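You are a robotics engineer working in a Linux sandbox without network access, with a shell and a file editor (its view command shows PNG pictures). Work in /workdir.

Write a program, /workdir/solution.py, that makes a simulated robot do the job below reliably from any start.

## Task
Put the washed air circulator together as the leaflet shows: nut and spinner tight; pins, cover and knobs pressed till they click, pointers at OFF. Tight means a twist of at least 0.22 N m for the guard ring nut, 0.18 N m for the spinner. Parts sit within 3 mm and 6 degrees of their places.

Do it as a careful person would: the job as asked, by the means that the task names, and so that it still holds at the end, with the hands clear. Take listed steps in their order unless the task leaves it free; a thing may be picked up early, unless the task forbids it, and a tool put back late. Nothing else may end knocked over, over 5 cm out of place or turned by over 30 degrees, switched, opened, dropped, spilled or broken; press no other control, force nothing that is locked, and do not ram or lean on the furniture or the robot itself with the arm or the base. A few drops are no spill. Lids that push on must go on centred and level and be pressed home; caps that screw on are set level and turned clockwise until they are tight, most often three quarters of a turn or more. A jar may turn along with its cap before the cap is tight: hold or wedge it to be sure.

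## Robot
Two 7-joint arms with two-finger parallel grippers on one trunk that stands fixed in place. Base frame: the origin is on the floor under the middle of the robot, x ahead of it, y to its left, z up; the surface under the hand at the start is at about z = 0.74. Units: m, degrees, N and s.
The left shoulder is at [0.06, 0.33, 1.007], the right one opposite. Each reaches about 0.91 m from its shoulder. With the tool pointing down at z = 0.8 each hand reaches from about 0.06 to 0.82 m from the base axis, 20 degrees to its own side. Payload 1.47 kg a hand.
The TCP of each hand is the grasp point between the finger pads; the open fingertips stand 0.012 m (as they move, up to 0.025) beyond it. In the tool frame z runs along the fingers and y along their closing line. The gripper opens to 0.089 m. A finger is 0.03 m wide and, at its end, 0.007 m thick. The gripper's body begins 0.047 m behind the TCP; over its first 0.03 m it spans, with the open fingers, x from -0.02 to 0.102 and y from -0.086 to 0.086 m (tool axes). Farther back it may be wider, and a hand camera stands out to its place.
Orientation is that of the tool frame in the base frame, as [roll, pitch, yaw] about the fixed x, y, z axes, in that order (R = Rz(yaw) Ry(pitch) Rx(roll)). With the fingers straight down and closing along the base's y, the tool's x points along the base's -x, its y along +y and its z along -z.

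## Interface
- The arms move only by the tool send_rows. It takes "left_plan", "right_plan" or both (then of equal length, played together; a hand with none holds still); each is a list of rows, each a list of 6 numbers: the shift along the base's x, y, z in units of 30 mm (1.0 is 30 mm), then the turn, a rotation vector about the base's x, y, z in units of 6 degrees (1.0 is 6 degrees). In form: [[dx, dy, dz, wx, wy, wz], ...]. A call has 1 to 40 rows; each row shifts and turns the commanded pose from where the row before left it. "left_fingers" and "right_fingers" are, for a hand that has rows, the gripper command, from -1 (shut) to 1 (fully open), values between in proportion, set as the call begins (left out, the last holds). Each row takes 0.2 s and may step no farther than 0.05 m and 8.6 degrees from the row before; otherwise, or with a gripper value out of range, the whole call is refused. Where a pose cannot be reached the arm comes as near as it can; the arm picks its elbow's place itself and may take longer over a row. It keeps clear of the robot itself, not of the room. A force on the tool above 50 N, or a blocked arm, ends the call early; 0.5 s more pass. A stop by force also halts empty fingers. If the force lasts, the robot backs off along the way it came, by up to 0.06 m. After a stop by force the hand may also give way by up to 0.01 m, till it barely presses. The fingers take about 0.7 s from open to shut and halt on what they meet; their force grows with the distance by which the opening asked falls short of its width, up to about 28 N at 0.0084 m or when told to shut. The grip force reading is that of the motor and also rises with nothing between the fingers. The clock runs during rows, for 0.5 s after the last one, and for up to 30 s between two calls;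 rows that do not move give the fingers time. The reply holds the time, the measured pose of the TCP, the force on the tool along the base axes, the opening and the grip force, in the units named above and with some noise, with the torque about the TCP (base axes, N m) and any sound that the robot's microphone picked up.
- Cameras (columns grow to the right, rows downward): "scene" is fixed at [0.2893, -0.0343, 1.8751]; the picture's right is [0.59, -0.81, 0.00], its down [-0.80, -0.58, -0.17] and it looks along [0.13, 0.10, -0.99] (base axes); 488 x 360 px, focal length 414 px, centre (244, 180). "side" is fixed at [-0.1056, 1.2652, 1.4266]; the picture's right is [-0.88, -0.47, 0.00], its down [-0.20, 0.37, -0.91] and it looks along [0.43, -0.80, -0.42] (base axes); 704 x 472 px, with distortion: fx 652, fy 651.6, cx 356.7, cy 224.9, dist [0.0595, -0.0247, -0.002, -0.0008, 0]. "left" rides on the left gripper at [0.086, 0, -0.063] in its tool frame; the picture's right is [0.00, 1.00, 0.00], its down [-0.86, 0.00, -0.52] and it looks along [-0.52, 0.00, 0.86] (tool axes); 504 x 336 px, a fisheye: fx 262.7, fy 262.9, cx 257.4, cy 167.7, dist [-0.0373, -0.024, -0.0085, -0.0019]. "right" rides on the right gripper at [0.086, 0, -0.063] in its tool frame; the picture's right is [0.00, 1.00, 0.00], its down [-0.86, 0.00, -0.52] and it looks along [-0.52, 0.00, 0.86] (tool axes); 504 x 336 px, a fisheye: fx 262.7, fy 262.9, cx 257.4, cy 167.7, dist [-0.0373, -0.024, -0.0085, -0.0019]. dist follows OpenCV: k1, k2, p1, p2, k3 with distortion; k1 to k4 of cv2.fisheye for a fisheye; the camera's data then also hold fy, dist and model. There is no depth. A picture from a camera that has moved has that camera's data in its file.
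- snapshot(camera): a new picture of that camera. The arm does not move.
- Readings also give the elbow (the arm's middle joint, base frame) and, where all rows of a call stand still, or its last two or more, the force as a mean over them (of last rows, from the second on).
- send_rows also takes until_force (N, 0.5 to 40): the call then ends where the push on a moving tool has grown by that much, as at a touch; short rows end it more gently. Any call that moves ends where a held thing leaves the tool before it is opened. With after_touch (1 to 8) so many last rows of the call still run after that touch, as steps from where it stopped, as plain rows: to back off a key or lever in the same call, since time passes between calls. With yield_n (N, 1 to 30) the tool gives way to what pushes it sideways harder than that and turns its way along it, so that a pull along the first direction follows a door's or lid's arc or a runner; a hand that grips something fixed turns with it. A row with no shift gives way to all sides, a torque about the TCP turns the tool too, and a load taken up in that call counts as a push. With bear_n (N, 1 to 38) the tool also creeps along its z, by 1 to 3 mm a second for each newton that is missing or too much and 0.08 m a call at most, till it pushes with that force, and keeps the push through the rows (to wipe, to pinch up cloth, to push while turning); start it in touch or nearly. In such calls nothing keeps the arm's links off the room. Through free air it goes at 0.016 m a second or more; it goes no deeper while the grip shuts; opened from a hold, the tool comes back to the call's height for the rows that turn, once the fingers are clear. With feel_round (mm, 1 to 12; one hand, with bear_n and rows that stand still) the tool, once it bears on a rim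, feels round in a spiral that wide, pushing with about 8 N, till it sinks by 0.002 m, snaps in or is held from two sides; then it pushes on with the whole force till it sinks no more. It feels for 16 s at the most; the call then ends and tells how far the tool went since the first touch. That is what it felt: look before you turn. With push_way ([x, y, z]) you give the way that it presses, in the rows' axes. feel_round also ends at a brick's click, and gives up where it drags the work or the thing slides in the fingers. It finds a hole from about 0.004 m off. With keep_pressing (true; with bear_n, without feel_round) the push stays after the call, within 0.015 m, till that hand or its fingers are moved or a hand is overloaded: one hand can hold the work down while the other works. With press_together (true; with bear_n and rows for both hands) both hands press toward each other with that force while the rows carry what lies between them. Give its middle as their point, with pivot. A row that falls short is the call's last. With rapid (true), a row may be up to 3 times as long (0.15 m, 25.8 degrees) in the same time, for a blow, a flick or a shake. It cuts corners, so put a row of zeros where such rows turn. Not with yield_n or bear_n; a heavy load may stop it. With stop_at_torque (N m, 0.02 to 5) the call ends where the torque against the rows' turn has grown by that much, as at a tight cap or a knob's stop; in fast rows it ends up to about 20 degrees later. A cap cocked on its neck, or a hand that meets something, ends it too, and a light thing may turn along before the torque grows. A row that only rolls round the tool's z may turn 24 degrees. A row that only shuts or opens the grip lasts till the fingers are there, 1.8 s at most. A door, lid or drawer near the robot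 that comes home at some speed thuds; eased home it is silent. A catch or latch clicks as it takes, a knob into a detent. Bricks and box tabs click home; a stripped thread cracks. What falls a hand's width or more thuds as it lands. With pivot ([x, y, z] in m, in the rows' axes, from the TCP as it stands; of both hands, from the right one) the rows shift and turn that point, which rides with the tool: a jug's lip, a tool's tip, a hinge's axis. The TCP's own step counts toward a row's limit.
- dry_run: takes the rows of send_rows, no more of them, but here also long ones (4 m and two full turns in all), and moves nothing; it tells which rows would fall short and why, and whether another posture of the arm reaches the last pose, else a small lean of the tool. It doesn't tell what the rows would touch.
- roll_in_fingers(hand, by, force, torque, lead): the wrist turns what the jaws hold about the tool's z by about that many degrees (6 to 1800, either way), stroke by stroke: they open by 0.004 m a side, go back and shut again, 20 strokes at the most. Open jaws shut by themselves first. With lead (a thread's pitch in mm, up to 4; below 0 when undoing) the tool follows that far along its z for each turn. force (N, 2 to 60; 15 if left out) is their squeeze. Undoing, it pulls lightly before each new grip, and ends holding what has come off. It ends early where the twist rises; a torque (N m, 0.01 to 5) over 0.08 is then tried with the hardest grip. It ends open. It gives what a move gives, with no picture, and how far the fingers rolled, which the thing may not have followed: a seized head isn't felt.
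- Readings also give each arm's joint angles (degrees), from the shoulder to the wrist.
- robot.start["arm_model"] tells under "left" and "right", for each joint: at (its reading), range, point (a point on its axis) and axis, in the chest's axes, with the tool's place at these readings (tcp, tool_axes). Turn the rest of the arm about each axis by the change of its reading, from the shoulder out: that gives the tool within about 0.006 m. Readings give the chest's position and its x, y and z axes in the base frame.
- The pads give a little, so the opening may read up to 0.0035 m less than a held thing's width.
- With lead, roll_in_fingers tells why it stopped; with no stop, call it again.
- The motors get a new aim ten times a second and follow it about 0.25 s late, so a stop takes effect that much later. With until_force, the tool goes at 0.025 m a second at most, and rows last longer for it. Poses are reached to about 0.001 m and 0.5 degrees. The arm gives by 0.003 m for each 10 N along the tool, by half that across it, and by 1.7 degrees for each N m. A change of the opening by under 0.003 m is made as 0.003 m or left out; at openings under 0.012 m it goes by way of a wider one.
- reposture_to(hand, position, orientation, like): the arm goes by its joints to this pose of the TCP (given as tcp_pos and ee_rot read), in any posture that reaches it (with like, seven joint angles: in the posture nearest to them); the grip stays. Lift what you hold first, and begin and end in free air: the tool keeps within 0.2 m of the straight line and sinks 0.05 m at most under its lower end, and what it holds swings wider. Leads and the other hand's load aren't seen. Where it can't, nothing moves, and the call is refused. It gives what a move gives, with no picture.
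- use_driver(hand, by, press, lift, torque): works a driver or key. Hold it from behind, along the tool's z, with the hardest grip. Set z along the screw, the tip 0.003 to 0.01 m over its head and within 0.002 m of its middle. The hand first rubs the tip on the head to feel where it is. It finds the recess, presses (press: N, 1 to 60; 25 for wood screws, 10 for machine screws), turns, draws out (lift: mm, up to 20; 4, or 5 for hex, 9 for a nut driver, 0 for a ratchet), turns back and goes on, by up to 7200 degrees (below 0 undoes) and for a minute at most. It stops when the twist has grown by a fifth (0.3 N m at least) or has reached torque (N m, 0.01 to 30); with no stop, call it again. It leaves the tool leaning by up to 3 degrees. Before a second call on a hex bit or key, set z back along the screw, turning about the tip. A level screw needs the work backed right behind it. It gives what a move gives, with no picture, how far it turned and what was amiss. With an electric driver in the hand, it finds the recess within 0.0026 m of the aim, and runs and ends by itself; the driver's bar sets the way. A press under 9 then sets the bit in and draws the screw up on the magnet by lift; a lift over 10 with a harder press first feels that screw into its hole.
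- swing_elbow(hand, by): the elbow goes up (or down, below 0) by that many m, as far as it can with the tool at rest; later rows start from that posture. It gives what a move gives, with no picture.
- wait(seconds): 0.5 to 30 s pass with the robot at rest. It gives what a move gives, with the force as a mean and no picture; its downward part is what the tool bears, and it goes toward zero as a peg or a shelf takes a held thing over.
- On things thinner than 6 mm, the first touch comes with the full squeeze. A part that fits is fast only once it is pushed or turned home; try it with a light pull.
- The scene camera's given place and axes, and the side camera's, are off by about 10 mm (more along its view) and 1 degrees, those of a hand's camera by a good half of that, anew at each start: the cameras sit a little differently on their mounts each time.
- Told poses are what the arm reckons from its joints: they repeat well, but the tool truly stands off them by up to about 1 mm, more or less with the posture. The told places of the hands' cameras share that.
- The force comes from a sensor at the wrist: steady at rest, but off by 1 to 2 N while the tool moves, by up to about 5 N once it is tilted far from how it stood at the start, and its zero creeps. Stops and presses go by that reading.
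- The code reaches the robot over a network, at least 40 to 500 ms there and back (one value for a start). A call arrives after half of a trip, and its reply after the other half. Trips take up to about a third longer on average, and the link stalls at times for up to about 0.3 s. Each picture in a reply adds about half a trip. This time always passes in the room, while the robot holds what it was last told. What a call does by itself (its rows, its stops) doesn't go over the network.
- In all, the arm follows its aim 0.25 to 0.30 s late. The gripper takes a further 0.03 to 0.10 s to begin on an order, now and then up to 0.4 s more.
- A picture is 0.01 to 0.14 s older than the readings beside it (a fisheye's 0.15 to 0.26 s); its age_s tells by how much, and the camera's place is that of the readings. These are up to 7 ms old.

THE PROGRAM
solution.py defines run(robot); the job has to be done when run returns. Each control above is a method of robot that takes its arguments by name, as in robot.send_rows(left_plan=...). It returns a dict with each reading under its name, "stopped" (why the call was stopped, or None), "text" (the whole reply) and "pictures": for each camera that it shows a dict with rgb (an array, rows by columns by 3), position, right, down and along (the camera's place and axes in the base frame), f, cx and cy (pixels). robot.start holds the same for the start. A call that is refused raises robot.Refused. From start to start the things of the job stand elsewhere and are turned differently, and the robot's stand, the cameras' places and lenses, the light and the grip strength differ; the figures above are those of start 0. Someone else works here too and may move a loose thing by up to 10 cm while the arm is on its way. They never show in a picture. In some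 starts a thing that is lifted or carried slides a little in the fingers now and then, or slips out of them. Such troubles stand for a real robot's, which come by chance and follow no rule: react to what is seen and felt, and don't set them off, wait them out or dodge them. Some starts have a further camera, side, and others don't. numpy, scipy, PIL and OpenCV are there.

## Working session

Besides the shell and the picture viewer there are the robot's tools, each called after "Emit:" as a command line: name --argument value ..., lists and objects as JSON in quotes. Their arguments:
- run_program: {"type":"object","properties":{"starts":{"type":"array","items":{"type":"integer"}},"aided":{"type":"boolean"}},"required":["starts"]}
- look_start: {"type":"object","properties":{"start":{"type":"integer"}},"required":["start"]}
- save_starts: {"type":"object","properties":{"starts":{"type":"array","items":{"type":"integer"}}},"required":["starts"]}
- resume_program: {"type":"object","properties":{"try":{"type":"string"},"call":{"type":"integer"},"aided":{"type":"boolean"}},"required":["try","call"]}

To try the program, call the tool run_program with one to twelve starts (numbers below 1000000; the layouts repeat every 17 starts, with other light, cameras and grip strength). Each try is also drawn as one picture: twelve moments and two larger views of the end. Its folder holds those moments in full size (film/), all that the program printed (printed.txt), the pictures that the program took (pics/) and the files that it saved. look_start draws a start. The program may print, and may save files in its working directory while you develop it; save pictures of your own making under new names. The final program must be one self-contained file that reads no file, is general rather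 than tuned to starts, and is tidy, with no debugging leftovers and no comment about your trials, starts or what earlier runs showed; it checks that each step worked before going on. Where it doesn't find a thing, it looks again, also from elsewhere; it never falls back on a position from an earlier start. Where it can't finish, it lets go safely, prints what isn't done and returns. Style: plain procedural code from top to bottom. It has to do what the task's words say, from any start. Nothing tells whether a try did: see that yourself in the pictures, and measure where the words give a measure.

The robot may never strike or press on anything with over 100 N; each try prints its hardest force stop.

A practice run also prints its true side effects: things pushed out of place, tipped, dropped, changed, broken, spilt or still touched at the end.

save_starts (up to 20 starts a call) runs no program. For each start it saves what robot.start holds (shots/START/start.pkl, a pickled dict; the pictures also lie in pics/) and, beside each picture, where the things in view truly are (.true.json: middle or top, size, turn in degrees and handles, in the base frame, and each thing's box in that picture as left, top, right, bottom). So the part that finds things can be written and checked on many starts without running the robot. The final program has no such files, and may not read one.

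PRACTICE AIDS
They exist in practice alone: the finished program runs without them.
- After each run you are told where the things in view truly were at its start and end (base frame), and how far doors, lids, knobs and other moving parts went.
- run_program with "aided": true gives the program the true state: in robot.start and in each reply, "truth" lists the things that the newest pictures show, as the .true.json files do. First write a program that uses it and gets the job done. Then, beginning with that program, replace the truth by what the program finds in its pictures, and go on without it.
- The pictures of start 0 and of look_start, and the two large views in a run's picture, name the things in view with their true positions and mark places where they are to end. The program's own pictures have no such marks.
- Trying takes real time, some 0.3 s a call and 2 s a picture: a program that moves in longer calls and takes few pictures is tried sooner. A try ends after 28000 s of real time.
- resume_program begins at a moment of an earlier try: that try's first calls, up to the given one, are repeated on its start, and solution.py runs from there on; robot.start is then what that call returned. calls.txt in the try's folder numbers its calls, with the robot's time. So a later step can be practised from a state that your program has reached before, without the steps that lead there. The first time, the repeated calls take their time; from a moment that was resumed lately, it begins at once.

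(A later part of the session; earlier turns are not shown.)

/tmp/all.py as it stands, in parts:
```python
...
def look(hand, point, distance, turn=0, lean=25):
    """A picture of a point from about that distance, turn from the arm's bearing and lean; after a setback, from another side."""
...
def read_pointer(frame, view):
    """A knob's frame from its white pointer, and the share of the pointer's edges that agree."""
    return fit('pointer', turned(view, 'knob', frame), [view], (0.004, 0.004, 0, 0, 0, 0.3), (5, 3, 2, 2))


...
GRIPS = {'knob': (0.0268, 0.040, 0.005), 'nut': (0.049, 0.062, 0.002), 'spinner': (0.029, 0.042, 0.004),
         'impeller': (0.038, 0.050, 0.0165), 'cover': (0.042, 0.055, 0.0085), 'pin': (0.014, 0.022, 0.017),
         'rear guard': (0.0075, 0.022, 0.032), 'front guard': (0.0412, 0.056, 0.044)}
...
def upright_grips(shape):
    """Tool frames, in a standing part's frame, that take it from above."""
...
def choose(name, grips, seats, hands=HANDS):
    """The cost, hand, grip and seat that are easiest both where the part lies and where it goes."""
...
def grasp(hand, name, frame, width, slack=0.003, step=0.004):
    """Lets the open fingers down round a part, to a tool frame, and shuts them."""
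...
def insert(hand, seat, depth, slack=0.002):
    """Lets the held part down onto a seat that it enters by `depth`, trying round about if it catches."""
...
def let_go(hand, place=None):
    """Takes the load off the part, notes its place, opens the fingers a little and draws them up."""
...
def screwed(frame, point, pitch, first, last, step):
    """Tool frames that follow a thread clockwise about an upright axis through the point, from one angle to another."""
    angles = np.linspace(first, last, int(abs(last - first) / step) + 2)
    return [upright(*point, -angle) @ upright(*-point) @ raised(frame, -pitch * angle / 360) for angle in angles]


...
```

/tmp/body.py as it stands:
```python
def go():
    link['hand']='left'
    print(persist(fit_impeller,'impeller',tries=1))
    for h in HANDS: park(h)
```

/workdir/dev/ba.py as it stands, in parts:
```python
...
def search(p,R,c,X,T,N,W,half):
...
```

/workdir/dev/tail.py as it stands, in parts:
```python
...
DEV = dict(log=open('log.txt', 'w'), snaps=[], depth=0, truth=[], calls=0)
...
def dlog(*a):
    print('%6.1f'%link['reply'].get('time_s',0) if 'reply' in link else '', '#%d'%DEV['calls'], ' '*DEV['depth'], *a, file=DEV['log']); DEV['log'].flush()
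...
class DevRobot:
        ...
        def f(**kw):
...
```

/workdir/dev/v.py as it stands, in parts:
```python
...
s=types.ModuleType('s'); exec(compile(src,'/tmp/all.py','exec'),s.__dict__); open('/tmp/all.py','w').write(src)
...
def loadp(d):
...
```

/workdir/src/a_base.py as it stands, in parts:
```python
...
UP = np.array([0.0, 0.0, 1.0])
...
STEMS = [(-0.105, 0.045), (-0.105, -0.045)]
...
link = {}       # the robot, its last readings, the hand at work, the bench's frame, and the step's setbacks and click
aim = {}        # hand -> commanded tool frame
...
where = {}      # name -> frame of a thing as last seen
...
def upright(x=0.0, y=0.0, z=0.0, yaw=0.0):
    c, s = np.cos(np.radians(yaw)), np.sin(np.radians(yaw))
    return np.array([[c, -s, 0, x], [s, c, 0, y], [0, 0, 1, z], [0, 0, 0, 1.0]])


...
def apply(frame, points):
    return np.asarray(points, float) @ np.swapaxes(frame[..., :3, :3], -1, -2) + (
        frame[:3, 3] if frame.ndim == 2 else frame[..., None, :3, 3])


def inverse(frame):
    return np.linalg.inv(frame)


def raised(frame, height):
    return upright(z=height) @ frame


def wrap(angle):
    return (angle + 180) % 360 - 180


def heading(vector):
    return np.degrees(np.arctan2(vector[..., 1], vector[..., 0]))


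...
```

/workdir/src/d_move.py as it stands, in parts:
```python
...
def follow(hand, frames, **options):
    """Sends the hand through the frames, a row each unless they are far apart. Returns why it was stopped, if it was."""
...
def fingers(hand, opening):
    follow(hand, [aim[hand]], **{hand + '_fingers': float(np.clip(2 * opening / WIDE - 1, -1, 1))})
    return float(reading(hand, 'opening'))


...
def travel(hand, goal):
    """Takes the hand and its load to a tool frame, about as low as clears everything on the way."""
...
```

```bash
cd /workdir; cat dev/v.py dev/res.py dev/tail.py dev/mk.sh dev/ed.py
```

```text
import sys,pickle,glob,types,time,json,os
import numpy as np,cv2
src=''.join(open(f).read() for f in sorted(glob.glob('/workdir/src/[a-z]_*.py')))
s=types.ModuleType('s'); exec(compile(src,'/tmp/all.py','exec'),s.__dict__); open('/tmp/all.py','w').write(src)
np.set_printoptions(precision=2,suppress=True,linewidth=200)
def load(d):
    P=pickle.load(open(d+'/snaps.pkl','rb')); S=int(d.rstrip('/').split('start')[-1])
    st=pickle.load(open(f'/workdir/shots/{S%17}/start.pkl','rb')); s.link['robot']=types.SimpleNamespace(start=st)
    V={}
    for n,p in P.items():
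        h=p.get('hand','right'); s.note(p['read']); V[n]=s.view_of(h,p); V[n]['raw']=p['rgb']
    for h in s.HANDS: s.mount[h]=np.zeros(6)
    s.where.clear()
    return V
def overlay(v,name,frame,size=420,window=2,pad=8):
    pts,pix,ac,n=s.match(v,name,frame,window)
    tc=s.inverse(s.eye(v))@frame
    allp=s.edges(s.kind(name),s.inverse(tc)[:3,3])[0]; allp=allp[s.in_sight(v,s.apply(frame,allp))]
    if len(allp)<2: return np.zeros((size,size,3),np.uint8)
    U=s.project(v,s.apply(tc,allp)); u=s.project(v,s.apply(tc,pts))
    lo,hi=U.min(0)-pad,U.max(0)+pad; k=min(size/(hi-lo).max(),9); lo=(lo+hi)/2-size/k/2
    im=cv2.warpAffine(v['rgb'],np.array([[k,0,-lo[0]*k],[0,k,-lo[1]*k]]),(size,size),flags=cv2.INTER_CUBIC)
    im=np.clip(im*min(2.0,235/max(np.percentile(im,99),1)),0,255).astype(np.uint8)
    for a in U: cv2.circle(im,tuple(np.round((a-lo)*k).astype(int)),1,(255,0,255),-1)
    for a,b in zip(u,pix): cv2.circle(im,tuple(np.round((a-lo)*k).astype(int)),1,(255,0,0) if np.linalg.norm(a-b)>0.8 else (0,255,0),-1)
    return np.ascontiguousarray(im[::-1,::-1])
def label(im,t): cv2.putText(im,str(t),(4,im.shape[0]-6),0,0.5,(255,255,0),1); return im
def sheet(ims,f='/tmp/a.png',w=4):
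    ims=list(ims)
    while len(ims)%w: ims.append(np.zeros_like(ims[0]))
    cv2.imwrite(f,np.vstack([np.hstack(ims[i:i+w]) for i in range(0,len(ims),w)])[...,::-1])
def xyw(F): return np.r_[F[:3,3]*1000,s.heading(F[:3,0])]
from scipy.spatial.transform import Rotation
NAMES={'fan body':'body','rear guard':'rear guard','fan impeller':'impeller','front guard':'front guard','guard ring nut':'nut','spinner':'spinner','centre cover':'cover','locking pin':'pin','control knob':'knob','guard tray':'tray','blade tray':'tray'}
def truth_frames(T):
    out=[]
    for t in T:
        k=NAMES.get(t['name'])
        if not k: continue
        c=np.array(t['centre'],float); yaw=t['yaw']+90; z=t['foot_top_z'][0]
        off={'body':0.025,'rear guard':-0.0043,'front guard':0.009}.get(k,0)
        F=s.upright(c[0],c[1],z,yaw)@s.upright(off)
        if k=='pin' and t['tilt']>45:
            F=s.upright(*c,t['yaw'])@s.nudge(np.r_[0,0,0,0,np.radians(t['tilt']),0])@s.upright(z=-0.0135)
        out.append((k,F,t))
    return out
def calibrate(V,hands='LR'):
    for H in hands:
        vs=[V[f'{H}cal{i}'] for i in range(6)]
        B=[F for k,F,t in truth_frames(vs[2]['truth']) if k=='body'][0]
        F,q=s.fit('body',B,vs,s.FLAT,(20,14,9,6,4,3,2,2),calibrate=True); s.where['body']=F
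def loadp(d):
    if not os.path.exists(d): d=glob.glob('/workdir/runs/%03d_start%s'%(int(d.split(':')[0]),d.split(':')[1]))[0]
    S=int(d.rstrip('/').split('start')[-1]); s.link['robot']=types.SimpleNamespace(start=pickle.load(open(f'/workdir/shots/{S%17}/start.pkl','rb')))
    P={}
    with open(d+'/snaps.pks','rb') as f:
        while True:
            try: p=pickle.load(f)
            except EOFError: break
            P[p['call']]=p
    return P
s.link["setbacks"]=0
def use(p):
    p=dict(p,rgb=cv2.imdecode(p['rgb'],1)); s.note(p['read']); v=s.view_of(p['hand'],p); v['raw']=p['rgb']
    for k in ('mount','where','held','fixed'): getattr(s,k).clear(); getattr(s,k).update(p[k])
    s.link['bench']=p.get('bench',p['where'].get('body'))
    return v
def nearest_truth(v,k,F):
    G=[g for kk,g,_ in truth_frames(v['truth'] or []) if kk==k]
    return min(G,key=lambda g:s.length((g-F)[:3,3])) if G else None
# python res.py RUN:START SNAPCALL body.py  -> solution.py that restores the state of that snapshot and runs body's go()
import sys,pickle,base64,subprocess
from v import *
P=loadp(sys.argv[1]); p=P[int(sys.argv[2])]; st=s.link['robot'].start
def plain(x):
    if isinstance(x,np.ndarray): return 'np.array(%r)'%x.tolist()
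    if isinstance(x,dict): return '{'+', '.join('%r: %s'%(k,plain(v)) for k,v in x.items())+'}'
    if isinstance(x,(tuple,list)): return '('+''.join(plain(v)+', ' for v in x)+')'
    if isinstance(x,(np.floating,np.integer)): return repr(x.item())
    return repr(x)
state={k:p.get(k) for k in('mount','where','held','fixed','turns','bench','extra')}
state['start']={k:st[k] for k in('chest position','arm_model')}
txt='\nSTATE = '+plain(state)+'\n'+open(sys.argv[3]).read()+'''
def run(robot):
    r=DevRobot(robot); now=robot.start; r.start=dict(now,**STATE['start']); link['robot']=r; note(now); link['bench']=STATE['bench']
    for k in('mount','where','held','fixed','turns'): globals()[k].update(STATE[k])
    for k,v in (STATE['extra'] or {}).items(): globals()[k].update(v)
    for h in HANDS: aim[h]=tool(h)
    try: go()
    except Exception as e:
        dlog(traceback.format_exc()); print(repr(e))
'''
open('/tmp/extra.py','w').write(txt); subprocess.run(['sh','/workdir/dev/mk.sh','/tmp/extra.py'])


# ======================= development log (not part of the program)
import pickle, functools, time, traceback
DEV = dict(log=open('log.txt', 'w'), snaps=[], depth=0, truth=[], calls=0)
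np.set_printoptions(precision=1, suppress=True, linewidth=200)
DEV_NAMES={'fan body':'body','rear guard':'rear guard','fan impeller':'impeller','front guard':'front guard','guard ring nut':'nut','spinner':'spinner','centre cover':'cover','locking pin':'pin','control knob':'knob','guard tray':'tray','blade tray':'tray'}
def dlog(*a):
    print('%6.1f'%link['reply'].get('time_s',0) if 'reply' in link else '', '#%d'%DEV['calls'], ' '*DEV['depth'], *a, file=DEV['log']); DEV['log'].flush()
def dtruth(k,F):
    out=[]; k={'pointer':'knob','rim':'rear guard'}.get(k,k)
    for t in DEV['truth']:
        if DEV_NAMES.get(t['name'])!=k: continue
        c=np.array(t['centre'],float); h={'body':.161,'rear guard':.041,'front guard':.054,'knob':.0165,'nut':.014,'spinner':.018,'cover':.018,'impeller':.026,'pin':.027,'tray':.02}[k]
        off={'body':0.025,'rear guard':-0.0043,'front guard':0.009,'impeller':-0.0033}.get(k,0)
        mine=apply(F,[-off,0,h/2]); out.append((length(mine-c),'err %s true %s yaw %s/%.0f tilt %s/%.0f'%((mine-c)*1000,t['centre'],t['yaw'],heading(F[:3,2]) if F[2,2]<0.7 else heading(F[:3,0])-90,t['tilt'],np.degrees(np.arccos(np.clip(F[2,2],-1,1))))))
    return min(out)[1] if out else ''
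def dpose(F):
    p=tool_pose(F); return '(%.4f %.4f %.4f s%.0f l%.0f)'%tuple(p)
class DevRobot:
    def __init__(s,r): s.r=r; s.start=r.start; s.Refused=r.Refused
    def __getattr__(s,n):
        def f(**kw):
            DEV['calls']+=1
            try: r=getattr(s.r,n)(**kw)
            except s.Refused as e:
                DEV['calls']-=1; dlog('REFUSED',n,np.array(kw.get('position',0))*1000,np.array(kw.get('like',0)).round(),'from',reading(kw.get('hand','right'),'joint angles').round(),str(e)[:300]); raise
            if n=='snapshot':
                p=dict(r['pictures'][kw['camera']]); DEV['truth']=r.get('truth') or []
                p.update(read={k:v for k,v in link['reply'].items() if k not in('pictures','text','truth')},truth=r.get('truth'),hand=kw['camera'],mount={h:m.copy() for h,m in mount.items()},where=dict(where),held=dict(held),call=DEV['calls'],fixed=set(fixed),bench=link.get('bench'),turns=dict(turns))
                p['rgb']=cv2.imencode('.jpg',p['rgb'],[cv2.IMWRITE_JPEG_QUALITY,97,cv2.IMWRITE_JPEG_SAMPLING_FACTOR,cv2.IMWRITE_JPEG_SAMPLING_FACTOR_444])[1]
                with open('snaps.pks','ab') as g: pickle.dump(p,g)
                return r
            h=kw.get('hand') or ('left' if 'left_plan' in kw else 'right'); old=link['reply']; link['reply']=r
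            ex={k:v for k,v in r.items() if k not in('stopped','text','time_s','chest position','chest axes','truth','pictures','stops so far') and not k.startswith(('left','right','stopped in'))}
            opts={k:v for k,v in kw.items() if not k.endswith('_plan') and k not in('hand','position','orientation','like')}
            dlog('.',n[:4],h[0],len(kw.get(h+'_plan',[])),opts or '',dpose(tool(h)),'F',r.get(h+'_mean force',r[h+'_wrist_force']),'Tz',r[h+'_torque'][2],'o',r[h+'_opening'],'q3 %.0f q7 %.0f q5 %.0f q6 %.0f'%tuple(r[h+'_joint angles'][i] for i in(2,6,4,5)),'ey %.3f'%r[h+'_elbow'][1],(r['stopped'] or '')[:150],ex or '')
            link['reply']=old
            return r
        return f
def dwrap(n,after=None):
    f=globals().get(n)
    if f is None: return
    @functools.wraps(f)
    def g(*a,**k):
        quiet=n in('fit','refit','choose')
        if not quiet: dlog('>',n,*[x for x in a if isinstance(x,(str,int,float))])
        DEV['depth']+=1
        try: r=f(*a,**k)
        except Exception as e: dlog('!',n,repr(e)); raise
        finally: DEV['depth']-=1
        if after: after(r,*a,**k)
        return r
    globals()[n]=g
def dfit(r,name,frame,views,*a,**k):
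    if not DEV.get('mute'): dlog('fit',name,'moved',(r[0]-frame)[:3,3]*1000,'share %.2f'%r[1],dtruth(kind(name),r[0]))
def dmute(n):
    f=globals()[n]
    def g(*a,**k):
        DEV['mute']=True
        try: return f(*a,**k)
        finally: DEV['mute']=False
    globals()[n]=g
dmute('sightings'); dmute('best_spot'); dmute('study_pins')
dwrap('study_pins',lambda r,n: [dlog('  ',p,dtruth('pin',where[p])) for p in PINS if p in where and p not in fixed])
dwrap('any_grip',lambda r,*a: dlog('  grip',dpose(r[0]),r[1:],'crowd',crowding(r[0],r[1],r[2],[a[1]],0.003),'strain',strain(a[0],r[0])))
dwrap('fit',dfit)
dwrap('choose',lambda r,*a,**k: dlog('choose',a[0],'cost %.2f'%r[0],*([r[1],dpose(where[a[0]]@r[2]),dpose(r[3]@r[2])] if r[1] else [])))
dwrap('survey',lambda r,*a,**k: dlog('  seen',*['%s(%.0f,%.0f)'%(n,*(1000*apply(inverse(where['body']),where[n][:3,3])[:2])) for n in PARTS if n in where and n not in fixed]))
dwrap('calibrate',lambda r,h: dlog('  mount',mount[h]*1000))
dwrap('regard',lambda r,h,**k: dlog('  in hand',held[h][1][:3,3]*1000,dtruth(kind(held[h][0]),load(h))))
for n in [n for n in list(globals()) if n.startswith('fit_')]+'pass_over upside_down pick insert bring work_in caught let_go press tighten install find recover put_back stand_up lay_out locate grasp examine'.split(): dwrap(n)
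dev_run=run
def run(robot):
    try: dev_run(DevRobot(robot))
    except Exception as e:
        dlog(traceback.format_exc()); print(repr(e))
cd /workdir; cat src/[a-z]_*.py dev/tail.py $@ > solution.py; python -c "import ast;ast.parse(open('solution.py').read())"
def sub(f,a,b,n=1):
    t=open('/workdir/src/'+f).read(); assert t.count(a)>=1,(f,a); open('/workdir/src/'+f,'w').write(t.replace(a,b) if n==0 else t.replace(a,b,n))
```

```bash
cd /workdir/dev; cat > /tmp/t.py <<'E'
import sys; sys.path.insert(0,'/workdir/dev')
from v import *
P=loadp('41:182')
last=None
for c,p in P.items():
    T=p['truth'] or []
    k=[(t['centre'],t['yaw'],t['tilt']) for t in T if t['name']=='control knob' and t['centre'][2]>0.77]
    b=[t['yaw'] for t in T if t['name']=='fan body']
    line=str((b,k))
    if line!=last: print(c,line)
    last=line
E
python /tmp/t.py | head -50; grep -n "#1[2-5][0-9] " ../runs/041_start182/log.txt | cut -c1-210 | head -50
```

```text
6 ([-90.0], [])
93 ([-90.0], [([0.564, 0.132, 0.798], -90.0, 0)])
100 ([-90.0], [([0.566, 0.134, 0.786], -90.0, 0)])
121 ([-90.0], [([0.565, 0.135, 0.776], -90.0, 0)])
150 ([-90.0], [([0.565, 0.135, 0.775], -82.0, 0)])
178 ([-90.0], [([0.565, 0.135, 0.775], -82.0, 0), ([0.565, 0.047, 0.798], -89.0, 1)])
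197 ([-90.0], [([0.565, 0.135, 0.775], -82.0, 0), ([0.565, 0.045, 0.776], -90.0, 0)])
242 ([-90.0], [([0.565, 0.135, 0.775], -82.0, 0), ([0.565, 0.045, 0.775], -89.0, 0)])
403 ([-90.0], [([0.564, 0.135, 0.775], -82.0, 0), ([0.565, 0.045, 0.775], -89.0, 0)])
505 ([-90.0], [([0.565, 0.135, 0.775], -82.0, 0), ([0.565, 0.045, 0.775], -89.0, 0)])
571 ([-90.0], [([0.564, 0.135, 0.775], -82.0, 0), ([0.565, 0.045, 0.775], -89.0, 0)])
837 ([-90.0], [([0.565, 0.135, 0.775], -82.0, 0), ([0.565, 0.045, 0.775], -89.0, 0)])
138: 167.2 #120   . send l 1 {'left_fingers': 1.0} (0.5179 0.1531 0.8395 s-21 l40) F [-0.44, -0.02, -0.09] Tz 0.0 o 0.0888 q3 4 q7 -2 q5 2 q6 -23 ey 0.295  
139: 167.2 #121   fit pointer moved [0.6 0.3 0. ] share 1.00 err [-0.   0.3  0.2] true [0.565, 0.135, 0.776] yaw -90.0/-90 tilt 0/0
140: 167.2 #121   fit knob moved [0.3 0.3 0. ] share 0.83 err [-0.4  0.3  0.2] true [0.565, 0.135, 0.776] yaw -90.0/-90 tilt 0/0
141: 167.2 #121   > press knob 1
142: 169.8 #122    . send l 6  (0.5215 0.1514 0.8430 s-21 l36) F [-0.31, -0.01, -0.47] Tz 0.0 o 0.0888 q3 3 q7 -4 q5 4 q6 -15 ey 0.296  
143: 169.8 #123    fit knob 1 moved [0.3 0.3 0. ] share 0.97 err [-0.3  0.4  0.2] true [0.565, 0.135, 0.776] yaw -90.0/-90 tilt 0/0
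144: 171.3 #124    . send l 1 {'left_fingers': -1.0} (0.5214 0.1515 0.8428 s-21 l36) F [-0.38, 0.04, -0.33] Tz -0.01 o 0.0 q3 3 q7 -4 q5 4 q6 -15 ey 0.296  
145: 173.2 #125    . repo l 0  (0.5563 0.1384 0.8405 s-64 l7) F [-0.2, 0.3, 0.0] Tz -0.02 o 0.0 q3 2 q7 -50 q5 7 q6 40 ey 0.285  
146: 174.3 #126    . repo l 0  (0.5650 0.1354 0.8401 s-75 l0) F [-0.2, 0.4, -0.1] Tz -0.01 o 0.0 q3 1 q7 -53 q5 -1 q6 48 ey 0.275  
147: 175.3 #127    . send l 2  (0.5643 0.1353 0.8291 s-75 l0) F [0.2, -0.1, -0.2] Tz -0.01 o 0.0 q3 1 q7 -53 q5 -1 q6 46 ey 0.274  
148: 176.8 #128    . send l 4 {'until_force': 6} (0.5649 0.1351 0.8176 s-75 l0) F [-0.05, 0.19, -0.22] Tz -0.02 o 0.0 q3 2 q7 -54 q5 -1 q6 45 ey 0.272  
149: 177.8 #129    . send l 2  (0.5646 0.1351 0.8157 s-75 l0) F [0.0, 0.3, -0.4] Tz -0.01 o 0.0 q3 2 q7 -54 q5 -1 q6 44 ey 0.272  
150: 178.8 #130    . send l 2  (0.5652 0.1361 0.8136 s-75 l0) F [0.0, 0.2, -0.2] Tz 0.0 o 0.0 q3 2 q7 -54 q5 -1 q6 44 ey 0.272  
151: 179.8 #131    . send l 2  (0.5647 0.1351 0.8116 s-75 l0) F [-0.1, 0.4, -0.3] Tz -0.01 o 0.0 q3 2 q7 -54 q5 -1 q6 44 ey 0.271  
152: 180.8 #132    . send l 2  (0.5646 0.1352 0.8096 s-75 l0) F [0.2, 0.0, -0.2] Tz -0.01 o 0.0 q3 2 q7 -54 q5 -1 q6 44 ey 0.271  
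153: 181.9 #133    . send l 2  (0.5654 0.1360 0.8090 s-75 l0) F [-0.1, 0.2, 3.3] Tz 0.0 o 0.0 q3 2 q7 -54 q5 -1 q6 44 ey 0.271  
154: 182.9 #134    . send l 2  (0.5654 0.1355 0.8091 s-75 l-0) F [-2.3, 2.0, 7.7] Tz -0.01 o 0.0 q3 2 q7 -54 q5 -1 q6 44 ey 0.271  
155: 183.9 #135    . send l 2  (0.5654 0.1355 0.8090 s-75 l0) F [-2.2, 1.2, 11.7] Tz -0.01 o 0.0 q3 2 q7 -54 q5 -1 q6 43 ey 0.271  
156: 184.9 #136    . send l 2  (0.5653 0.1356 0.8089 s-75 l0) F [-3.4, 0.3, 16.2] Tz -0.01 o 0.0 q3 2 q7 -54 q5 -1 q6 43 ey 0.271  
157: 185.9 #137    . send l 2  (0.5653 0.1356 0.8089 s-75 l0) F [-3.9, 1.3, 20.3] Tz -0.02 o 0.0 q3 2 q7 -54 q5 -1 q6 43 ey 0.271  
158: 186.9 #138    . send l 2  (0.5651 0.1357 0.8088 s-75 l1) F [-2.7, 1.1, 23.6] Tz -0.01 o 0.0 q3 2 q7 -54 q5 -1 q6 42 ey 0.271  
159: 187.9 #139    . send l 2  (0.5650 0.1358 0.8088 s-75 l1) F [-2.7, 1.0, 26.3] Tz -0.01 o 0.0 q3 2 q7 -54 q5 -1 q6 42 ey 0.272  
160: 188.9 #140    . send l 2  (0.5649 0.1358 0.8087 s-75 l1) F [-1.8, 0.3, 26.8] Tz -0.02 o 0.0 q3 2 q7 -54 q5 -1 q6 42 ey 0.272  
161: 189.9 #141    . send l 2  (0.5650 0.1360 0.8089 s-75 l1) F [-1.6, -0.7, 28.0] Tz -0.01 o 0.0 q3 2 q7 -54 q5 -1 q6 41 ey 0.272  
162: 190.8 #142    . send l 2  (0.5649 0.1359 0.8089 s-75 l1) F [-1.0, 0.0, 28.0] Tz -0.01 o 0.0 q3 2 q7 -54 q5 -1 q6 41 ey 0.272  
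163: 191.8 #143    . send l 2  (0.5649 0.1359 0.8089 s-75 l1) F [-1.2, -0.1, 27.8] Tz -0.01 o 0.0 q3 2 q7 -54 q5 -1 q6 41 ey 0.272  
164: 192.8 #144    . send l 2  (0.5646 0.1362 0.8080 s-75 l1) F [0.2, -1.0, 27.7] Tz -0.01 o 0.0 q3 2 q7 -54 q5 -1 q6 41 ey 0.272  {'heard': 'snap'}
165: 194.6 #145    . send l 6  (0.5654 0.1360 0.8323 s-75 l-0) F [-0.3, 0.0, -0.4] Tz -0.01 o 0.0 q3 2 q7 -54 q5 -1 q6 47 ey 0.275  
166: 194.6 #145  > fit_knob knob 2
167: 194.6 #145   > find knob 2
168: 194.6 #145    > survey right 0
169: 196.4 #146     . repo l 0  (0.3795 0.5002 1.0003 s25 l5) F [0.1, 0.2, -0.1] Tz -0.01 o 0.0 q3 -0 q7 -3 q5 0 q6 63 ey 0.292  
170: 197.4 #147     . send l 2  (0.3807 0.5001 0.9995 s25 l5) F [0.0, 0.2, -0.1] Tz -0.02 o 0.0 q3 -0 q7 -3 q5 -0 q6 64 ey 0.293  
171: 199.8 #148     . repo r 0  (0.5818 -0.0886 0.9541 s25 l25) F [0.1, 0.2, 0.3] Tz 0.01 o 0.0888 q3 3 q7 0 q5 -0 q6 28 ey -0.297  
172: 200.8 #149     . send r 2  (0.5824 -0.0893 0.9553 s25 l25) F [0.2, 0.1, 0.6] Tz 0.02 o 0.0888 q3 3 q7 1 q5 -1 q6 28 ey -0.297  
173: 202.9 #151     . repo r 0  (0.5811 -0.2708 0.9545 s6 l25) F [0.1, 0.3, 0.3] Tz 0.0 o 0.0888 q3 -5 q7 1 q5 -1 q6 26 ey -0.327  
174: 204.7 #152     . send r 2  (0.5802 -0.2742 0.9553 s6 l25) F [0.1, 0.2, 0.5] Tz 0.01 o 0.0888 q3 -6 q7 -0 q5 0 q6 26 ey -0.328  
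175: 204.7 #153     fit tray moved [0.1 0.7 0. ] share 0.85 err [-0. -0.  0.] true [0.64, -0.195, 0.75] yaw -90.0/-90 tilt 0/0
176: 204.7 #153      seen rear guard(3,347) front guard(23,-343) impeller(-104,201) cover(-71,-170) spinner(1,-170) knob 2(-143,-235) nut(75,-171) pin 1(-149,-305) pin 2(-140,-468) pin 3(-170,-360)
177: 204.7 #153   > install knob 2 0.01
178: 204.7 #153    > bring knob 2 0.01 0.002
179: 204.7 #153     choose knob 2 cost 0.00 right (0.5263 -0.1451 0.7741 s52 l0) (0.5642 0.0450 0.7981 s-30 l0)
180: 204.7 #153     > locate right
181: 213.0 #154      . repo r 0  (0.6067 0.0993 0.9469 s-10 l37) F [0.2, -0.1, 0.4] Tz 0.03 o 0.0888 q3 0 q7 81 q5 -42 q6 48 ey -0.188  
182: 214.2 #155      . send r 3  (0.6066 0.0990 0.9169 s-10 l37) F [-0.2, -0.1, 0.6] Tz 0.04 o 0.0888 q3 -1 q7 84 q5 -44 q6 44 ey -0.183  
183: 218.4 #157      . repo r 0  (0.6498 0.0374 0.9161 s80 l37) F [-0.1, 0.0, 0.0] Tz 0.01 o 0.0888 q3 1 q7 -83 q5 44 q6 44 ey -0.244  
184: 219.4 #158      . send r 2  (0.6499 0.0373 0.9172 s80 l37) F [0.0, 0.0, 0.2] Tz 0.02 o 0.0888 q3 1 q7 -83 q5 44 q6 44 ey -0.245  
185: 219.4 #159      fit body moved [ 0.4 -0.6 -0.9] share 0.82 err [-0.3 -0.7 -0.4] true [0.645, 0.09, 0.82] yaw -90.0/-90 tilt 0/0
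186: 219.4 #159     > pick right knob 2
```

```bash
cd /workdir/dev; cat > /tmp/t.py <<'E'
import sys; sys.path.insert(0,'/workdir/dev')
from v import *
import re
rows=[]
for d in sorted(glob.glob('/workdir/runs/0[34]*_start*')):
    if not os.path.exists(d+'/snaps.pks'): continue
    L=open(d+'/log.txt').read().split('\n')
    pr=[(i,int(re.search(r'#(\d+)',l).group(1))) for i,l in enumerate(L) if '> press knob' in l]
    if not pr: continue
    P=loadp(d)
    for i,c in pr:
        # snap call
        j=next((j for j in range(i,min(i+70,len(L))) if "'snap'" in L[j]),None)
        if j is None: continue
        cs=int(re.search(r'#(\d+)',L[j]).group(1))
        before=[k for k in P if k<cs][-1]
        nm=L[i].split('press ')[1].strip()
        F=P[before]['where'][nm]
        def kn(p):
            T=[t for t in (p['truth'] or []) if t['name']=='control knob' and np.hypot(*(np.array(t['centre'][:2])-F[:2,3]))<0.01]
            B=[t for t in (p['truth'] or []) if t['name']=='fan body']
            return (s.wrap(T[0]['yaw']-B[0]['yaw']),T[0]['centre']) if T and B else None
        a=kn(P[before]); b=next((kn(P[k]) for k in P if k>cs and kn(P[k])),None)
        fs=[[float(x) for x in re.search(r'F \[([^\]]*)\]',l).group(1).split(',')] for l in L[i:j+1] if ' . send' in l]
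        fs=np.array([f for f in fs if f[2]>2] or [[0,0,0]])
        if a and b: rows.append((abs(b[0]-a[0]),d[-12:],nm,a[0],b[0],len(fs),fs[-1,2],np.hypot(fs[:,0],fs[:,1]).max().round(1),re.search(r's-?\d+ l-?\d+',L[j]).group(0)))
rows.sort(reverse=True)
print(len(rows), np.bincount([int(r[0]) for r in rows]))
for r in rows[:25]: print(r)
import collections
for lo,hi in ((0,6),(6,9),(9,12),(12,16),(16,50)):
    x=[r[0] for r in rows if lo<=r[5]<hi]; print(lo,hi,len(x),np.mean(x) if x else '')
print(np.bincount([int(abs(r[4])) for r in rows]))
E
python /tmp/t.py
```

```text
165 [135  29   0   0   0   0   0   0   1]
(8.0, '041_start182', 'knob 1', 0.0, 8.0, 12, np.float64(27.7), np.float64(4.1), 's-75 l1')
(1.0, '041_start187', 'knob 1', 1.0, 0.0, 7, np.float64(22.4), np.float64(5.5), 's90 l1')
(1.0, '041_start186', 'knob 1', 0.0, 1.0, 5, np.float64(20.3), np.float64(4.0), 's-60 l0')
(1.0, '041_start184', 'knob 1', 1.0, 0.0, 6, np.float64(18.8), np.float64(4.7), 's45 l0')
(1.0, '041_start182', 'knob 2', 0.0, 1.0, 27, np.float64(37.55), np.float64(6.9), 's75 l2')
(1.0, '041_start180', 'knob 2', -1.0, -2.0, 19, np.float64(26.5), np.float64(3.8), 's-30 l1')
(1.0, '040_start178', 'knob 2', 2.0, 3.0, 13, np.float64(27.6), np.float64(3.2), 's45 l1')
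(1.0, '040_start157', 'knob 2', -1.0, 0.0, 6, np.float64(23.8), np.float64(4.9), 's-90 l0')
(1.0, '039_start161', 'knob 2', -2.0, -3.0, 10, np.float64(27.7), np.float64(4.7), 's-105 l1')
(1.0, '039_start160', 'knob 1', -1.0, 0.0, 6, np.float64(20.8), np.float64(4.9), 's15 l1')
(1.0, '039_start157', 'knob 2', 0.0, -1.0, 6, np.float64(20.8), np.float64(4.8), 's-90 l0')
(1.0, '039_start156', 'knob 1', 0.0, 1.0, 6, np.float64(19.7), np.float64(3.5), 's-60 l-0')
(1.0, '039_start154', 'knob 2', 0.0, -1.0, 8, np.float64(26.6), np.float64(3.2), 's-90 l0')
(1.0, '039_start150', 'knob 1', 0.0, -1.0, 13, np.float64(27.7), np.float64(3.3), 's45 l0')
(1.0, '038_start152', 'knob 2', -1.0, 0.0, 6, np.float64(19.5), np.float64(4.2), 's45 l0')
(1.0, '038_start148', 'knob 2', -1.0, 0.0, 7, np.float64(21.5), np.float64(4.8), 's75 l1')
(1.0, '038_start144', 'knob 1', 1.0, 0.0, 11, np.float64(29.5), np.float64(4.7), 's90 l1')
(1.0, '038_start141', 'knob 2', 1.0, 0.0, 18, np.float64(29.2), np.float64(5.1), 's-90 l1')
(1.0, '035_start118', 'knob 1', 2.0, 3.0, 8, np.float64(26.2), np.float64(3.8), 's-60 l0')
(1.0, '035_start105', 'knob 2', 1.0, 0.0, 6, np.float64(21.7), np.float64(4.1), 's45 l1')
(1.0, '/034_start82', 'knob 2', 0.0, 1.0, 7, np.float64(22.4), np.float64(5.5), 's-30 l1')
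(1.0, '/034_start82', 'knob 1', -2.0, -3.0, 7, np.float64(25.3), np.float64(5.1), 's45 l-0')
(1.0, '/034_start59', 'knob 1', 0.0, -1.0, 7, np.float64(23.7), np.float64(3.9), 's90 l1')
(1.0, '/034_start58', 'knob 1', -2.0, -3.0, 8, np.float64(27.8), np.float64(2.8), 's-60 l0')
(1.0, '/034_start57', 'knob 2', 1.0, 0.0, 5, np.float64(15.5), np.float64(3.5), 's-30 l0')
0 6 16 0.125
6 9 82 0.2073170731707317
9 12 24 0.20833333333333334
12 16 15 0.6666666666666666
16 50 28 0.10714285714285714
[87 54 12  9  2  0  0  0  1]
```

```bash
cd /workdir/dev; cat > /tmp/b.py <<'E'
def go():
    link.update(hand='left',setbacks=0,clicked=True); name='knob 1'; hand='left'
    def rd():
        view = look(hand, apply(where[name], 0.017 * UP), 0.16, 0, 40)
        frame, share = read_pointer(where[name], view)
        dlog('POINTER', heading((inverse(where['body']) @ frame)[:3, 0]), share, [(t['name'],t['yaw'],t['centre']) for t in DEV['truth'] if t['name'] in('control knob','fan body')])
        return frame
    where[name]=rd()
    seat = where['body']@upright(*STEMS[0], 0.028)
    _, hand, grip, seat = choose(name, upright_grips('knob'), seat[None], ['left'])
    width, gap, _ = GRIPS['knob']
    fingers(hand, gap)
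    travel(hand, raised(where[name] @ grip, 0.045))
    grasp(hand, name, where[name] @ grip, width)
    err=heading((inverse(where['body']) @ where[name])[:3, 0])
    for fr in screwed(aim[hand], where[name][:3,3], 0, 0, err, 1.5)[1:]:
        follow(hand,[fr]*2)
    let_go(hand, seat)
    rd()
E
python res.py 41:182 123 /tmp/b.py; grep -n "^ *14[3-6]" ../runs/041_start182/calls.txt | cut -c1-150
```

```text
143:143 191.8 s send_rows
144:144 192.8 s send_rows
145:145 194.6 s send_rows
146:146 196.4 s reposture_to
```

Emit:
resume_program --try "041_start182" --call 145 --aided true

```text
start 182: the program ran to its end; ended at 209 s after 11 calls; force stops 0; side effects: none; picture: runs/042_start182/film.png
truly, at the start (base frame, m): fan body middle [0.645, 0.09, 0.82], turned -90.0 degrees; rear guard middle [0.677, 0.437, 0.764], turned -90.0 degrees; fan impeller middle [0.569, 0.291, 0.757], turned -90.0 degrees; front guard middle [0.683, -0.253, 0.771], turned -90.0 degrees; guard ring nut middle [0.745, -0.08, 0.751], turned -90.0 degrees; spinner middle [0.67, -0.08, 0.753], turned -90.0 degrees; centre cover middle [0.598, -0.08, 0.753], turned -90.0 degrees; locking pin middle [0.52, -0.215, 0.76], turned -90.0 degrees; locking pin middle [0.5, -0.255, 0.751], turned 77.0 degrees; locking pin middle [0.516, -0.374, 0.747], turned 165.0 degrees; control knob middle [0.527, -0.08, 0.752], turned -90.0 degrees; control knob middle [0.527, -0.145, 0.752], turned -90.0 degrees; guard tray middle [0.64, -0.195, 0.75], turned -90.0 degrees
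truly, at the end (base frame, m): fan body middle [0.645, 0.09, 0.82], turned -90.0 degrees; rear guard middle [0.677, 0.437, 0.764], turned -90.0 degrees; fan impeller middle [0.569, 0.291, 0.757], turned -90.0 degrees; front guard middle [0.683, -0.253, 0.771], turned -90.0 degrees; guard ring nut middle [0.745, -0.08, 0.751], turned -90.0 degrees; spinner middle [0.67, -0.08, 0.753], turned -90.0 degrees; centre cover middle [0.598, -0.08, 0.753], turned -90.0 degrees; locking pin middle [0.52, -0.215, 0.76], turned -90.0 degrees; locking pin middle [0.502, -0.256, 0.751], turned -9.0 degrees; locking pin middle [0.516, -0.374, 0.747], turned 165.0 degrees; control knob middle [0.565, 0.135, 0.775], turned -82.0 degrees; control knob middle [0.527, -0.145, 0.752], turned -90.0 degrees; blade tray middle [0.64, 0.375, 0.746], turned -90.0 degrees; guard tray middle [0.64, -0.195, 0.75], turned -90.0 degrees; fan leaflet middle [0.919, -0.048, 0.873], turned -91.0 degrees
Setback('the fingers met something beside the knob')
```

```bash
cd /workdir; cut -c1-230 runs/042_start182/log.txt | head -40
```

```text
 195.8 #1  . send l 2  (0.5654 0.1360 0.8526 s-75 l-0) F [-0.2, 0.2, -0.2] Tz -0.01 o 0.0 q3 2 q7 -54 q5 -1 q6 50 ey 0.278  
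 197.9 #2  . repo l 0  (0.5174 0.1529 0.8526 s-21 l40) F [-0.6, -0.2, -0.2] Tz 0.0 o 0.0 q3 0 q7 0 q5 -1 q6 -21 ey 0.298  
 198.9 #3  . send l 2  (0.5181 0.1531 0.8396 s-21 l40) F [-0.3, 0.2, -0.2] Tz -0.02 o 0.0 q3 0 q7 0 q5 -0 q6 -23 ey 0.294  
 200.3 #4  . send l 1 {'left_fingers': 1.0} (0.5181 0.1530 0.8390 s-21 l40) F [-0.28, 0.21, -0.05] Tz -0.04 o 0.0888 q3 0 q7 0 q5 -1 q6 -24 ey 0.293  
 200.3 #5  fit pointer moved [0.3 0.5 0. ] share 1.00 err [-0.3  0.5  1.2] true [0.565, 0.135, 0.775] yaw -82.0/-82 tilt 0/0
 200.3 #5  POINTER 7.678762223848605 1.0 [('fan body', -90.0, [0.645, 0.09, 0.82]), ('control knob', -82.0, [0.565, 0.135, 0.775]), ('control knob', -90.0, [0.527, -0.145, 0.752])]
 200.3 #5  choose knob 1 cost 0.00 left (0.5647 0.1355 0.7981 s23 l0) (0.5644 0.1350 0.7981 s15 l0)
 201.9 #6  . send l 1 {'left_fingers': -0.09909909909909909} (0.5180 0.1530 0.8391 s-21 l40) F [-0.25, 0.19, -0.2] Tz -0.04 o 0.04 q3 0 q7 0 q5 -1 q6 -24 ey 0.293  
 202.9 #7  . send l 2  (0.5177 0.1532 0.8487 s-21 l40) F [-0.2, 0.1, 0.1] Tz -0.02 o 0.04 q3 0 q7 0 q5 -1 q6 -22 ey 0.297  
 204.7 #8  . repo l 0  (0.5458 0.1419 0.8494 s5 l16) F [-0.1, 0.0, -0.4] Tz -0.01 o 0.04 q3 0 q7 42 q5 -17 q6 27 ey 0.288  
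 205.9 #9  . repo l 0  (0.5652 0.1356 0.8497 s23 l0) F [0.2, 0.7, -0.1] Tz -0.01 o 0.04 q3 2 q7 44 q5 -1 q6 49 ey 0.277  
 206.9 #10  . send l 2  (0.5640 0.1353 0.8430 s23 l-0) F [0.1, 0.2, -0.3] Tz -0.01 o 0.04 q3 2 q7 44 q5 -1 q6 48 ey 0.277  
 206.9 #10  > grasp left knob 1 0.0268
 208.8 #11   . send l 5 {'until_force': 6} (0.5647 0.1357 0.8203 s22 l-0) F [0.16, 0.23, -0.13] Tz -0.01 o 0.04 q3 2 q7 45 q5 -1 q6 46 ey 0.272  
 208.8 #11   ! grasp Setback('the fingers met something beside the knob')
 208.8 #11  Traceback (most recent call last):
  File "solution.py", line 1714, in run
    try: go()
         ~~^^
  File "solution.py", line 1702, in go
    grasp(hand, name, where[name] @ grip, width)
    ~~~~~^^^^^^^^^^^^^^^^^^^^^^^^^^^^^^^^^^^^^^^
  File "solution.py", line 1658, in g
    try: r=f(*a,**k)
           ~^^^^^^^^
  File "solution.py", line 1024, in grasp
    raise Setback(f'the fingers met something beside the {kind(name)}')
<run_path>.Setback: the fingers met something beside the knob
```

```bash
cd /workdir/dev; sed -i 's/clicked=True/clicked=False/' /tmp/b.py; python res.py 41:182 123 /tmp/b.py
```

```text
(no output)
```

Emit:
resume_program --try "041_start182" --call 145 --aided true

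```text
start 182: the program ran to its end; ended at 233 s after 33 calls; force stops 0; side effects: none; picture: runs/043_start182/film.png
truly, at the start (base frame, m): fan body middle [0.645, 0.09, 0.82], turned -90.0 degrees; rear guard middle [0.677, 0.437, 0.764], turned -90.0 degrees; fan impeller middle [0.569, 0.291, 0.757], turned -90.0 degrees; front guard middle [0.683, -0.253, 0.771], turned -90.0 degrees; guard ring nut middle [0.745, -0.08, 0.751], turned -90.0 degrees; spinner middle [0.67, -0.08, 0.753], turned -90.0 degrees; centre cover middle [0.598, -0.08, 0.753], turned -90.0 degrees; locking pin middle [0.52, -0.215, 0.76], turned -90.0 degrees; locking pin middle [0.5, -0.255, 0.751], turned 77.0 degrees; locking pin middle [0.516, -0.374, 0.747], turned 165.0 degrees; control knob middle [0.527, -0.08, 0.752], turned -90.0 degrees; control knob middle [0.527, -0.145, 0.752], turned -90.0 degrees; guard tray middle [0.64, -0.195, 0.75], turned -90.0 degrees
truly, at the end (base frame, m): fan body middle [0.645, 0.09, 0.82], turned -90.0 degrees; rear guard middle [0.677, 0.437, 0.764], turned -90.0 degrees; fan impeller middle [0.569, 0.291, 0.757], turned -90.0 degrees; front guard middle [0.683, -0.253, 0.771], turned -90.0 degrees; guard ring nut middle [0.745, -0.08, 0.751], turned -90.0 degrees; spinner middle [0.67, -0.08, 0.753], turned -90.0 degrees; centre cover middle [0.598, -0.08, 0.753], turned -90.0 degrees; locking pin middle [0.52, -0.215, 0.76], turned -90.0 degrees; locking pin middle [0.502, -0.256, 0.751], turned -9.0 degrees; locking pin middle [0.516, -0.374, 0.747], turned 165.0 degrees; control knob middle [0.565, 0.135, 0.775], turned -82.0 degrees; control knob middle [0.527, -0.145, 0.752], turned -90.0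 degrees; blade tray middle [0.64, 0.375, 0.746], turned -90.0 degrees; guard tray middle [0.64, -0.195, 0.75], turned -90.0 degrees; fan leaflet middle [0.919, -0.048, 0.873], turned -91.0 degrees
```

```bash
cd /workdir; cut -c1-230 runs/043_start182/log.txt | tail -n +14 | head -40
```

```text
 209.3 #11   . send l 5 {'until_force': 6} (0.5649 0.1358 0.8196 s-68 l0) F [0.07, 0.29, -0.25] Tz -0.01 o 0.04 q3 2 q7 -46 q5 -1 q6 45 ey 0.273  
 210.4 #12   . send l 2  (0.5649 0.1357 0.8160 s-68 l0) F [0.2, 0.5, 0.1] Tz -0.02 o 0.04 q3 2 q7 -46 q5 -1 q6 45 ey 0.272  
 211.4 #13   . send l 2  (0.5642 0.1352 0.8120 s-68 l0) F [0.0, 0.5, -0.2] Tz -0.02 o 0.04 q3 2 q7 -46 q5 -1 q6 44 ey 0.272  
 212.4 #14   . send l 2  (0.5641 0.1353 0.8077 s-68 l0) F [0.2, 0.1, -0.2] Tz -0.01 o 0.04 q3 2 q7 -46 q5 -1 q6 44 ey 0.271  
 213.3 #15   . send l 2  (0.5647 0.1358 0.8038 s-68 l0) F [0.2, 0.4, -0.2] Tz -0.01 o 0.04 q3 2 q7 -46 q5 -1 q6 43 ey 0.271  
 214.3 #16   . send l 2  (0.5649 0.1358 0.8002 s-68 l0) F [0.1, 0.4, -0.2] Tz -0.01 o 0.04 q3 2 q7 -46 q5 -1 q6 43 ey 0.270  
 215.3 #17   . send l 2  (0.5644 0.1350 0.7980 s-68 l0) F [0.1, 0.2, -0.1] Tz -0.02 o 0.04 q3 2 q7 -46 q5 -1 q6 42 ey 0.270  
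 216.3 #18   . send l 1 {'left_fingers': -1.0} (0.5646 0.1351 0.7981 s-68 l0) F [0.55, 0.23, 0.04] Tz -0.02 o 0.0259 q3 2 q7 -46 q5 -1 q6 42 ey 0.270  
 217.3 #19  . send l 2  (0.5646 0.1352 0.7981 s-68 l-0) F [0.5, -0.2, 0.3] Tz 0.3 o 0.0259 q3 2 q7 -46 q5 -1 q6 42 ey 0.270  
 218.3 #20  . send l 2  (0.5646 0.1353 0.7981 s-69 l0) F [-0.3, 0.5, 0.1] Tz 0.35 o 0.0259 q3 2 q7 -47 q5 -1 q6 42 ey 0.271  
 219.3 #21  . send l 2  (0.5645 0.1353 0.7981 s-70 l0) F [-0.2, 0.1, 0.1] Tz 0.43 o 0.0264 q3 2 q7 -48 q5 -1 q6 42 ey 0.271  
 220.3 #22  . send l 2  (0.5645 0.1354 0.7981 s-71 l0) F [-0.2, 0.2, 0.1] Tz 0.47 o 0.0264 q3 3 q7 -49 q5 -2 q6 42 ey 0.272  
 221.3 #23  . send l 2  (0.5645 0.1354 0.7981 s-73 l0) F [-0.1, 0.4, -0.1] Tz 0.46 o 0.0264 q3 3 q7 -50 q5 -2 q6 42 ey 0.272  
 222.3 #24  . send l 2  (0.5645 0.1355 0.7981 s-74 l0) F [-0.5, 0.4, 0.4] Tz 0.39 o 0.0269 q3 3 q7 -52 q5 -2 q6 42 ey 0.273  
 222.3 #24  > let_go left
 223.3 #25   . send l 2  (0.5645 0.1355 0.7981 s-74 l0) F [-1.0, 0.6, 0.1] Tz 0.35 o 0.0269 q3 3 q7 -52 q5 -2 q6 42 ey 0.272  
 224.3 #26   . send l 1 {'left_fingers': -0.213963963963964} (0.5645 0.1355 0.7981 s-75 l0) F [-0.12, 0.23, -0.07] Tz -0.01 o 0.0347 q3 3 q7 -52 q5 -2 q6 42 ey 0.273  
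 226.1 #27   . send l 6  (0.5642 0.1357 0.8281 s-75 l0) F [0.1, 0.3, -0.5] Tz -0.01 o 0.0347 q3 4 q7 -52 q5 -2 q6 46 ey 0.277  
 227.2 #28  . send l 2  (0.5644 0.1359 0.8484 s-75 l0) F [0.1, 0.0, -0.5] Tz -0.02 o 0.0347 q3 4 q7 -52 q5 -2 q6 48 ey 0.280  
 229.3 #29  . repo l 0  (0.5220 0.1512 0.8479 s-26 l36) F [-0.1, 0.1, -0.6] Tz -0.02 o 0.0347 q3 19 q7 5 q5 -14 q6 -14 ey 0.316  
 230.5 #30  . repo l 0  (0.5178 0.1526 0.8484 s-21 l40) F [-0.5, 0.1, -0.3] Tz 0.0 o 0.0347 q3 -0 q7 0 q5 0 q6 -22 ey 0.296  
 231.5 #31  . send l 2  (0.5173 0.1530 0.8392 s-21 l40) F [-0.2, 0.2, -0.4] Tz -0.03 o 0.0347 q3 -0 q7 -0 q5 0 q6 -24 ey 0.292  
 232.7 #32  . send l 1 {'left_fingers': 1.0} (0.5174 0.1529 0.8393 s-21 l40) F [-0.3, 0.26, -0.13] Tz -0.04 o 0.0883 q3 -0 q7 -0 q5 0 q6 -24 ey 0.292  
 232.7 #33  fit pointer moved [0.1 0.3 0. ] share 1.00 err [-0.6  0.3  1.2] true [0.565, 0.135, 0.775] yaw -82.0/-82 tilt 0/0
 232.7 #33  POINTER 7.592218853457443 1.0 [('fan body', -90.0, [0.645, 0.09, 0.82]), ('control knob', -82.0, [0.565, 0.135, 0.775]), ('control knob', -90.0, [0.527, -0.145, 0.752])]
```

```bash
cd /workdir; cat > solution.py <<'E'
def run(robot):
    print([(t['yaw'],t['centre'],t['tilt']) for t in robot.start.get('truth',[]) if t['name']=='control knob'])
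E
```

```text
(no output)
```

Emit:
resume_program --try "041_start182" --call 135 --aided true

```text
start 182: the program ran to its end; ended at 184 s after 0 calls; force stops 0; side effects: ac speed is still touched; picture: runs/044_start182/film.png
truly, at the start (base frame, m): fan body middle [0.645, 0.09, 0.82], turned -90.0 degrees; rear guard middle [0.677, 0.437, 0.764], turned -90.0 degrees; fan impeller middle [0.569, 0.291, 0.757], turned -90.0 degrees; front guard middle [0.683, -0.253, 0.771], turned -90.0 degrees; guard ring nut middle [0.745, -0.08, 0.751], turned -90.0 degrees; spinner middle [0.67, -0.08, 0.753], turned -90.0 degrees; centre cover middle [0.598, -0.08, 0.753], turned -90.0 degrees; locking pin middle [0.52, -0.215, 0.76], turned -90.0 degrees; locking pin middle [0.5, -0.255, 0.751], turned 77.0 degrees; locking pin middle [0.516, -0.374, 0.747], turned 165.0 degrees; control knob middle [0.527, -0.08, 0.752], turned -90.0 degrees; control knob middle [0.527, -0.145, 0.752], turned -90.0 degrees; guard tray middle [0.64, -0.195, 0.75], turned -90.0 degrees
truly, at the end (base frame, m): fan body middle [0.645, 0.09, 0.82], turned -90.0 degrees; rear guard middle [0.677, 0.437, 0.764], turned -90.0 degrees; fan impeller middle [0.569, 0.291, 0.757], turned -90.0 degrees; front guard middle [0.683, -0.253, 0.771], turned -90.0 degrees; guard ring nut middle [0.745, -0.08, 0.751], turned -90.0 degrees; spinner middle [0.67, -0.08, 0.753], turned -90.0 degrees; centre cover middle [0.598, -0.08, 0.753], turned -90.0 degrees; locking pin middle [0.52, -0.215, 0.76], turned -90.0 degrees; locking pin middle [0.502, -0.256, 0.751], turned -9.0 degrees; locking pin middle [0.516, -0.374, 0.747], turned 165.0 degrees; control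 knob middle [0.565, 0.135, 0.776], turned -82.0 degrees; control knob middle [0.527, -0.145, 0.752], turned -90.0 degrees; blade tray middle [0.64, 0.375, 0.746], turned -90.0 degrees; guard tray middle [0.64, -0.195, 0.75], turned -90.0 degrees; fan leaflet middle [0.919, -0.048, 0.873], turned -91.0 degrees
[(-82.0, [0.565, 0.135, 0.776], 0), (-90.0, [0.527, -0.145, 0.752], 0)]
```

Emit:
resume_program --try "041_start182" --call 143 --aided true

```text
start 182: the program ran to its end; ended at 192 s after 0 calls; force stops 0; side effects: ac speed is still touched; picture: runs/045_start182/film.png
truly, at the start (base frame, m): fan body middle [0.645, 0.09, 0.82], turned -90.0 degrees; rear guard middle [0.677, 0.437, 0.764], turned -90.0 degrees; fan impeller middle [0.569, 0.291, 0.757], turned -90.0 degrees; front guard middle [0.683, -0.253, 0.771], turned -90.0 degrees; guard ring nut middle [0.745, -0.08, 0.751], turned -90.0 degrees; spinner middle [0.67, -0.08, 0.753], turned -90.0 degrees; centre cover middle [0.598, -0.08, 0.753], turned -90.0 degrees; locking pin middle [0.52, -0.215, 0.76], turned -90.0 degrees; locking pin middle [0.5, -0.255, 0.751], turned 77.0 degrees; locking pin middle [0.516, -0.374, 0.747], turned 165.0 degrees; control knob middle [0.527, -0.08, 0.752], turned -90.0 degrees; control knob middle [0.527, -0.145, 0.752], turned -90.0 degrees; guard tray middle [0.64, -0.195, 0.75], turned -90.0 degrees
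truly, at the end (base frame, m): fan body middle [0.645, 0.09, 0.82], turned -90.0 degrees; rear guard middle [0.677, 0.437, 0.764], turned -90.0 degrees; fan impeller middle [0.569, 0.291, 0.757], turned -90.0 degrees; front guard middle [0.683, -0.253, 0.771], turned -90.0 degrees; guard ring nut middle [0.745, -0.08, 0.751], turned -90.0 degrees; spinner middle [0.67, -0.08, 0.753], turned -90.0 degrees; centre cover middle [0.598, -0.08, 0.753], turned -90.0 degrees; locking pin middle [0.52, -0.215, 0.76], turned -90.0 degrees; locking pin middle [0.502, -0.256, 0.751], turned -9.0 degrees; locking pin middle [0.516, -0.374, 0.747], turned 165.0 degrees; control knob middle [0.565, 0.135, 0.776], turned -82.0 degrees; control knob middle [0.527, -0.145, 0.752], turned -90.0 degrees; blade tray middle [0.64, 0.375, 0.746], turned -90.0 degrees; guard tray middle [0.64, -0.195, 0.75], turned -90.0 degrees; fan leaflet middle [0.919, -0.048, 0.873], turned -91.0 degrees
[(-82.0, [0.565, 0.135, 0.776], 1), (-90.0, [0.527, -0.145, 0.752], 0)]
```

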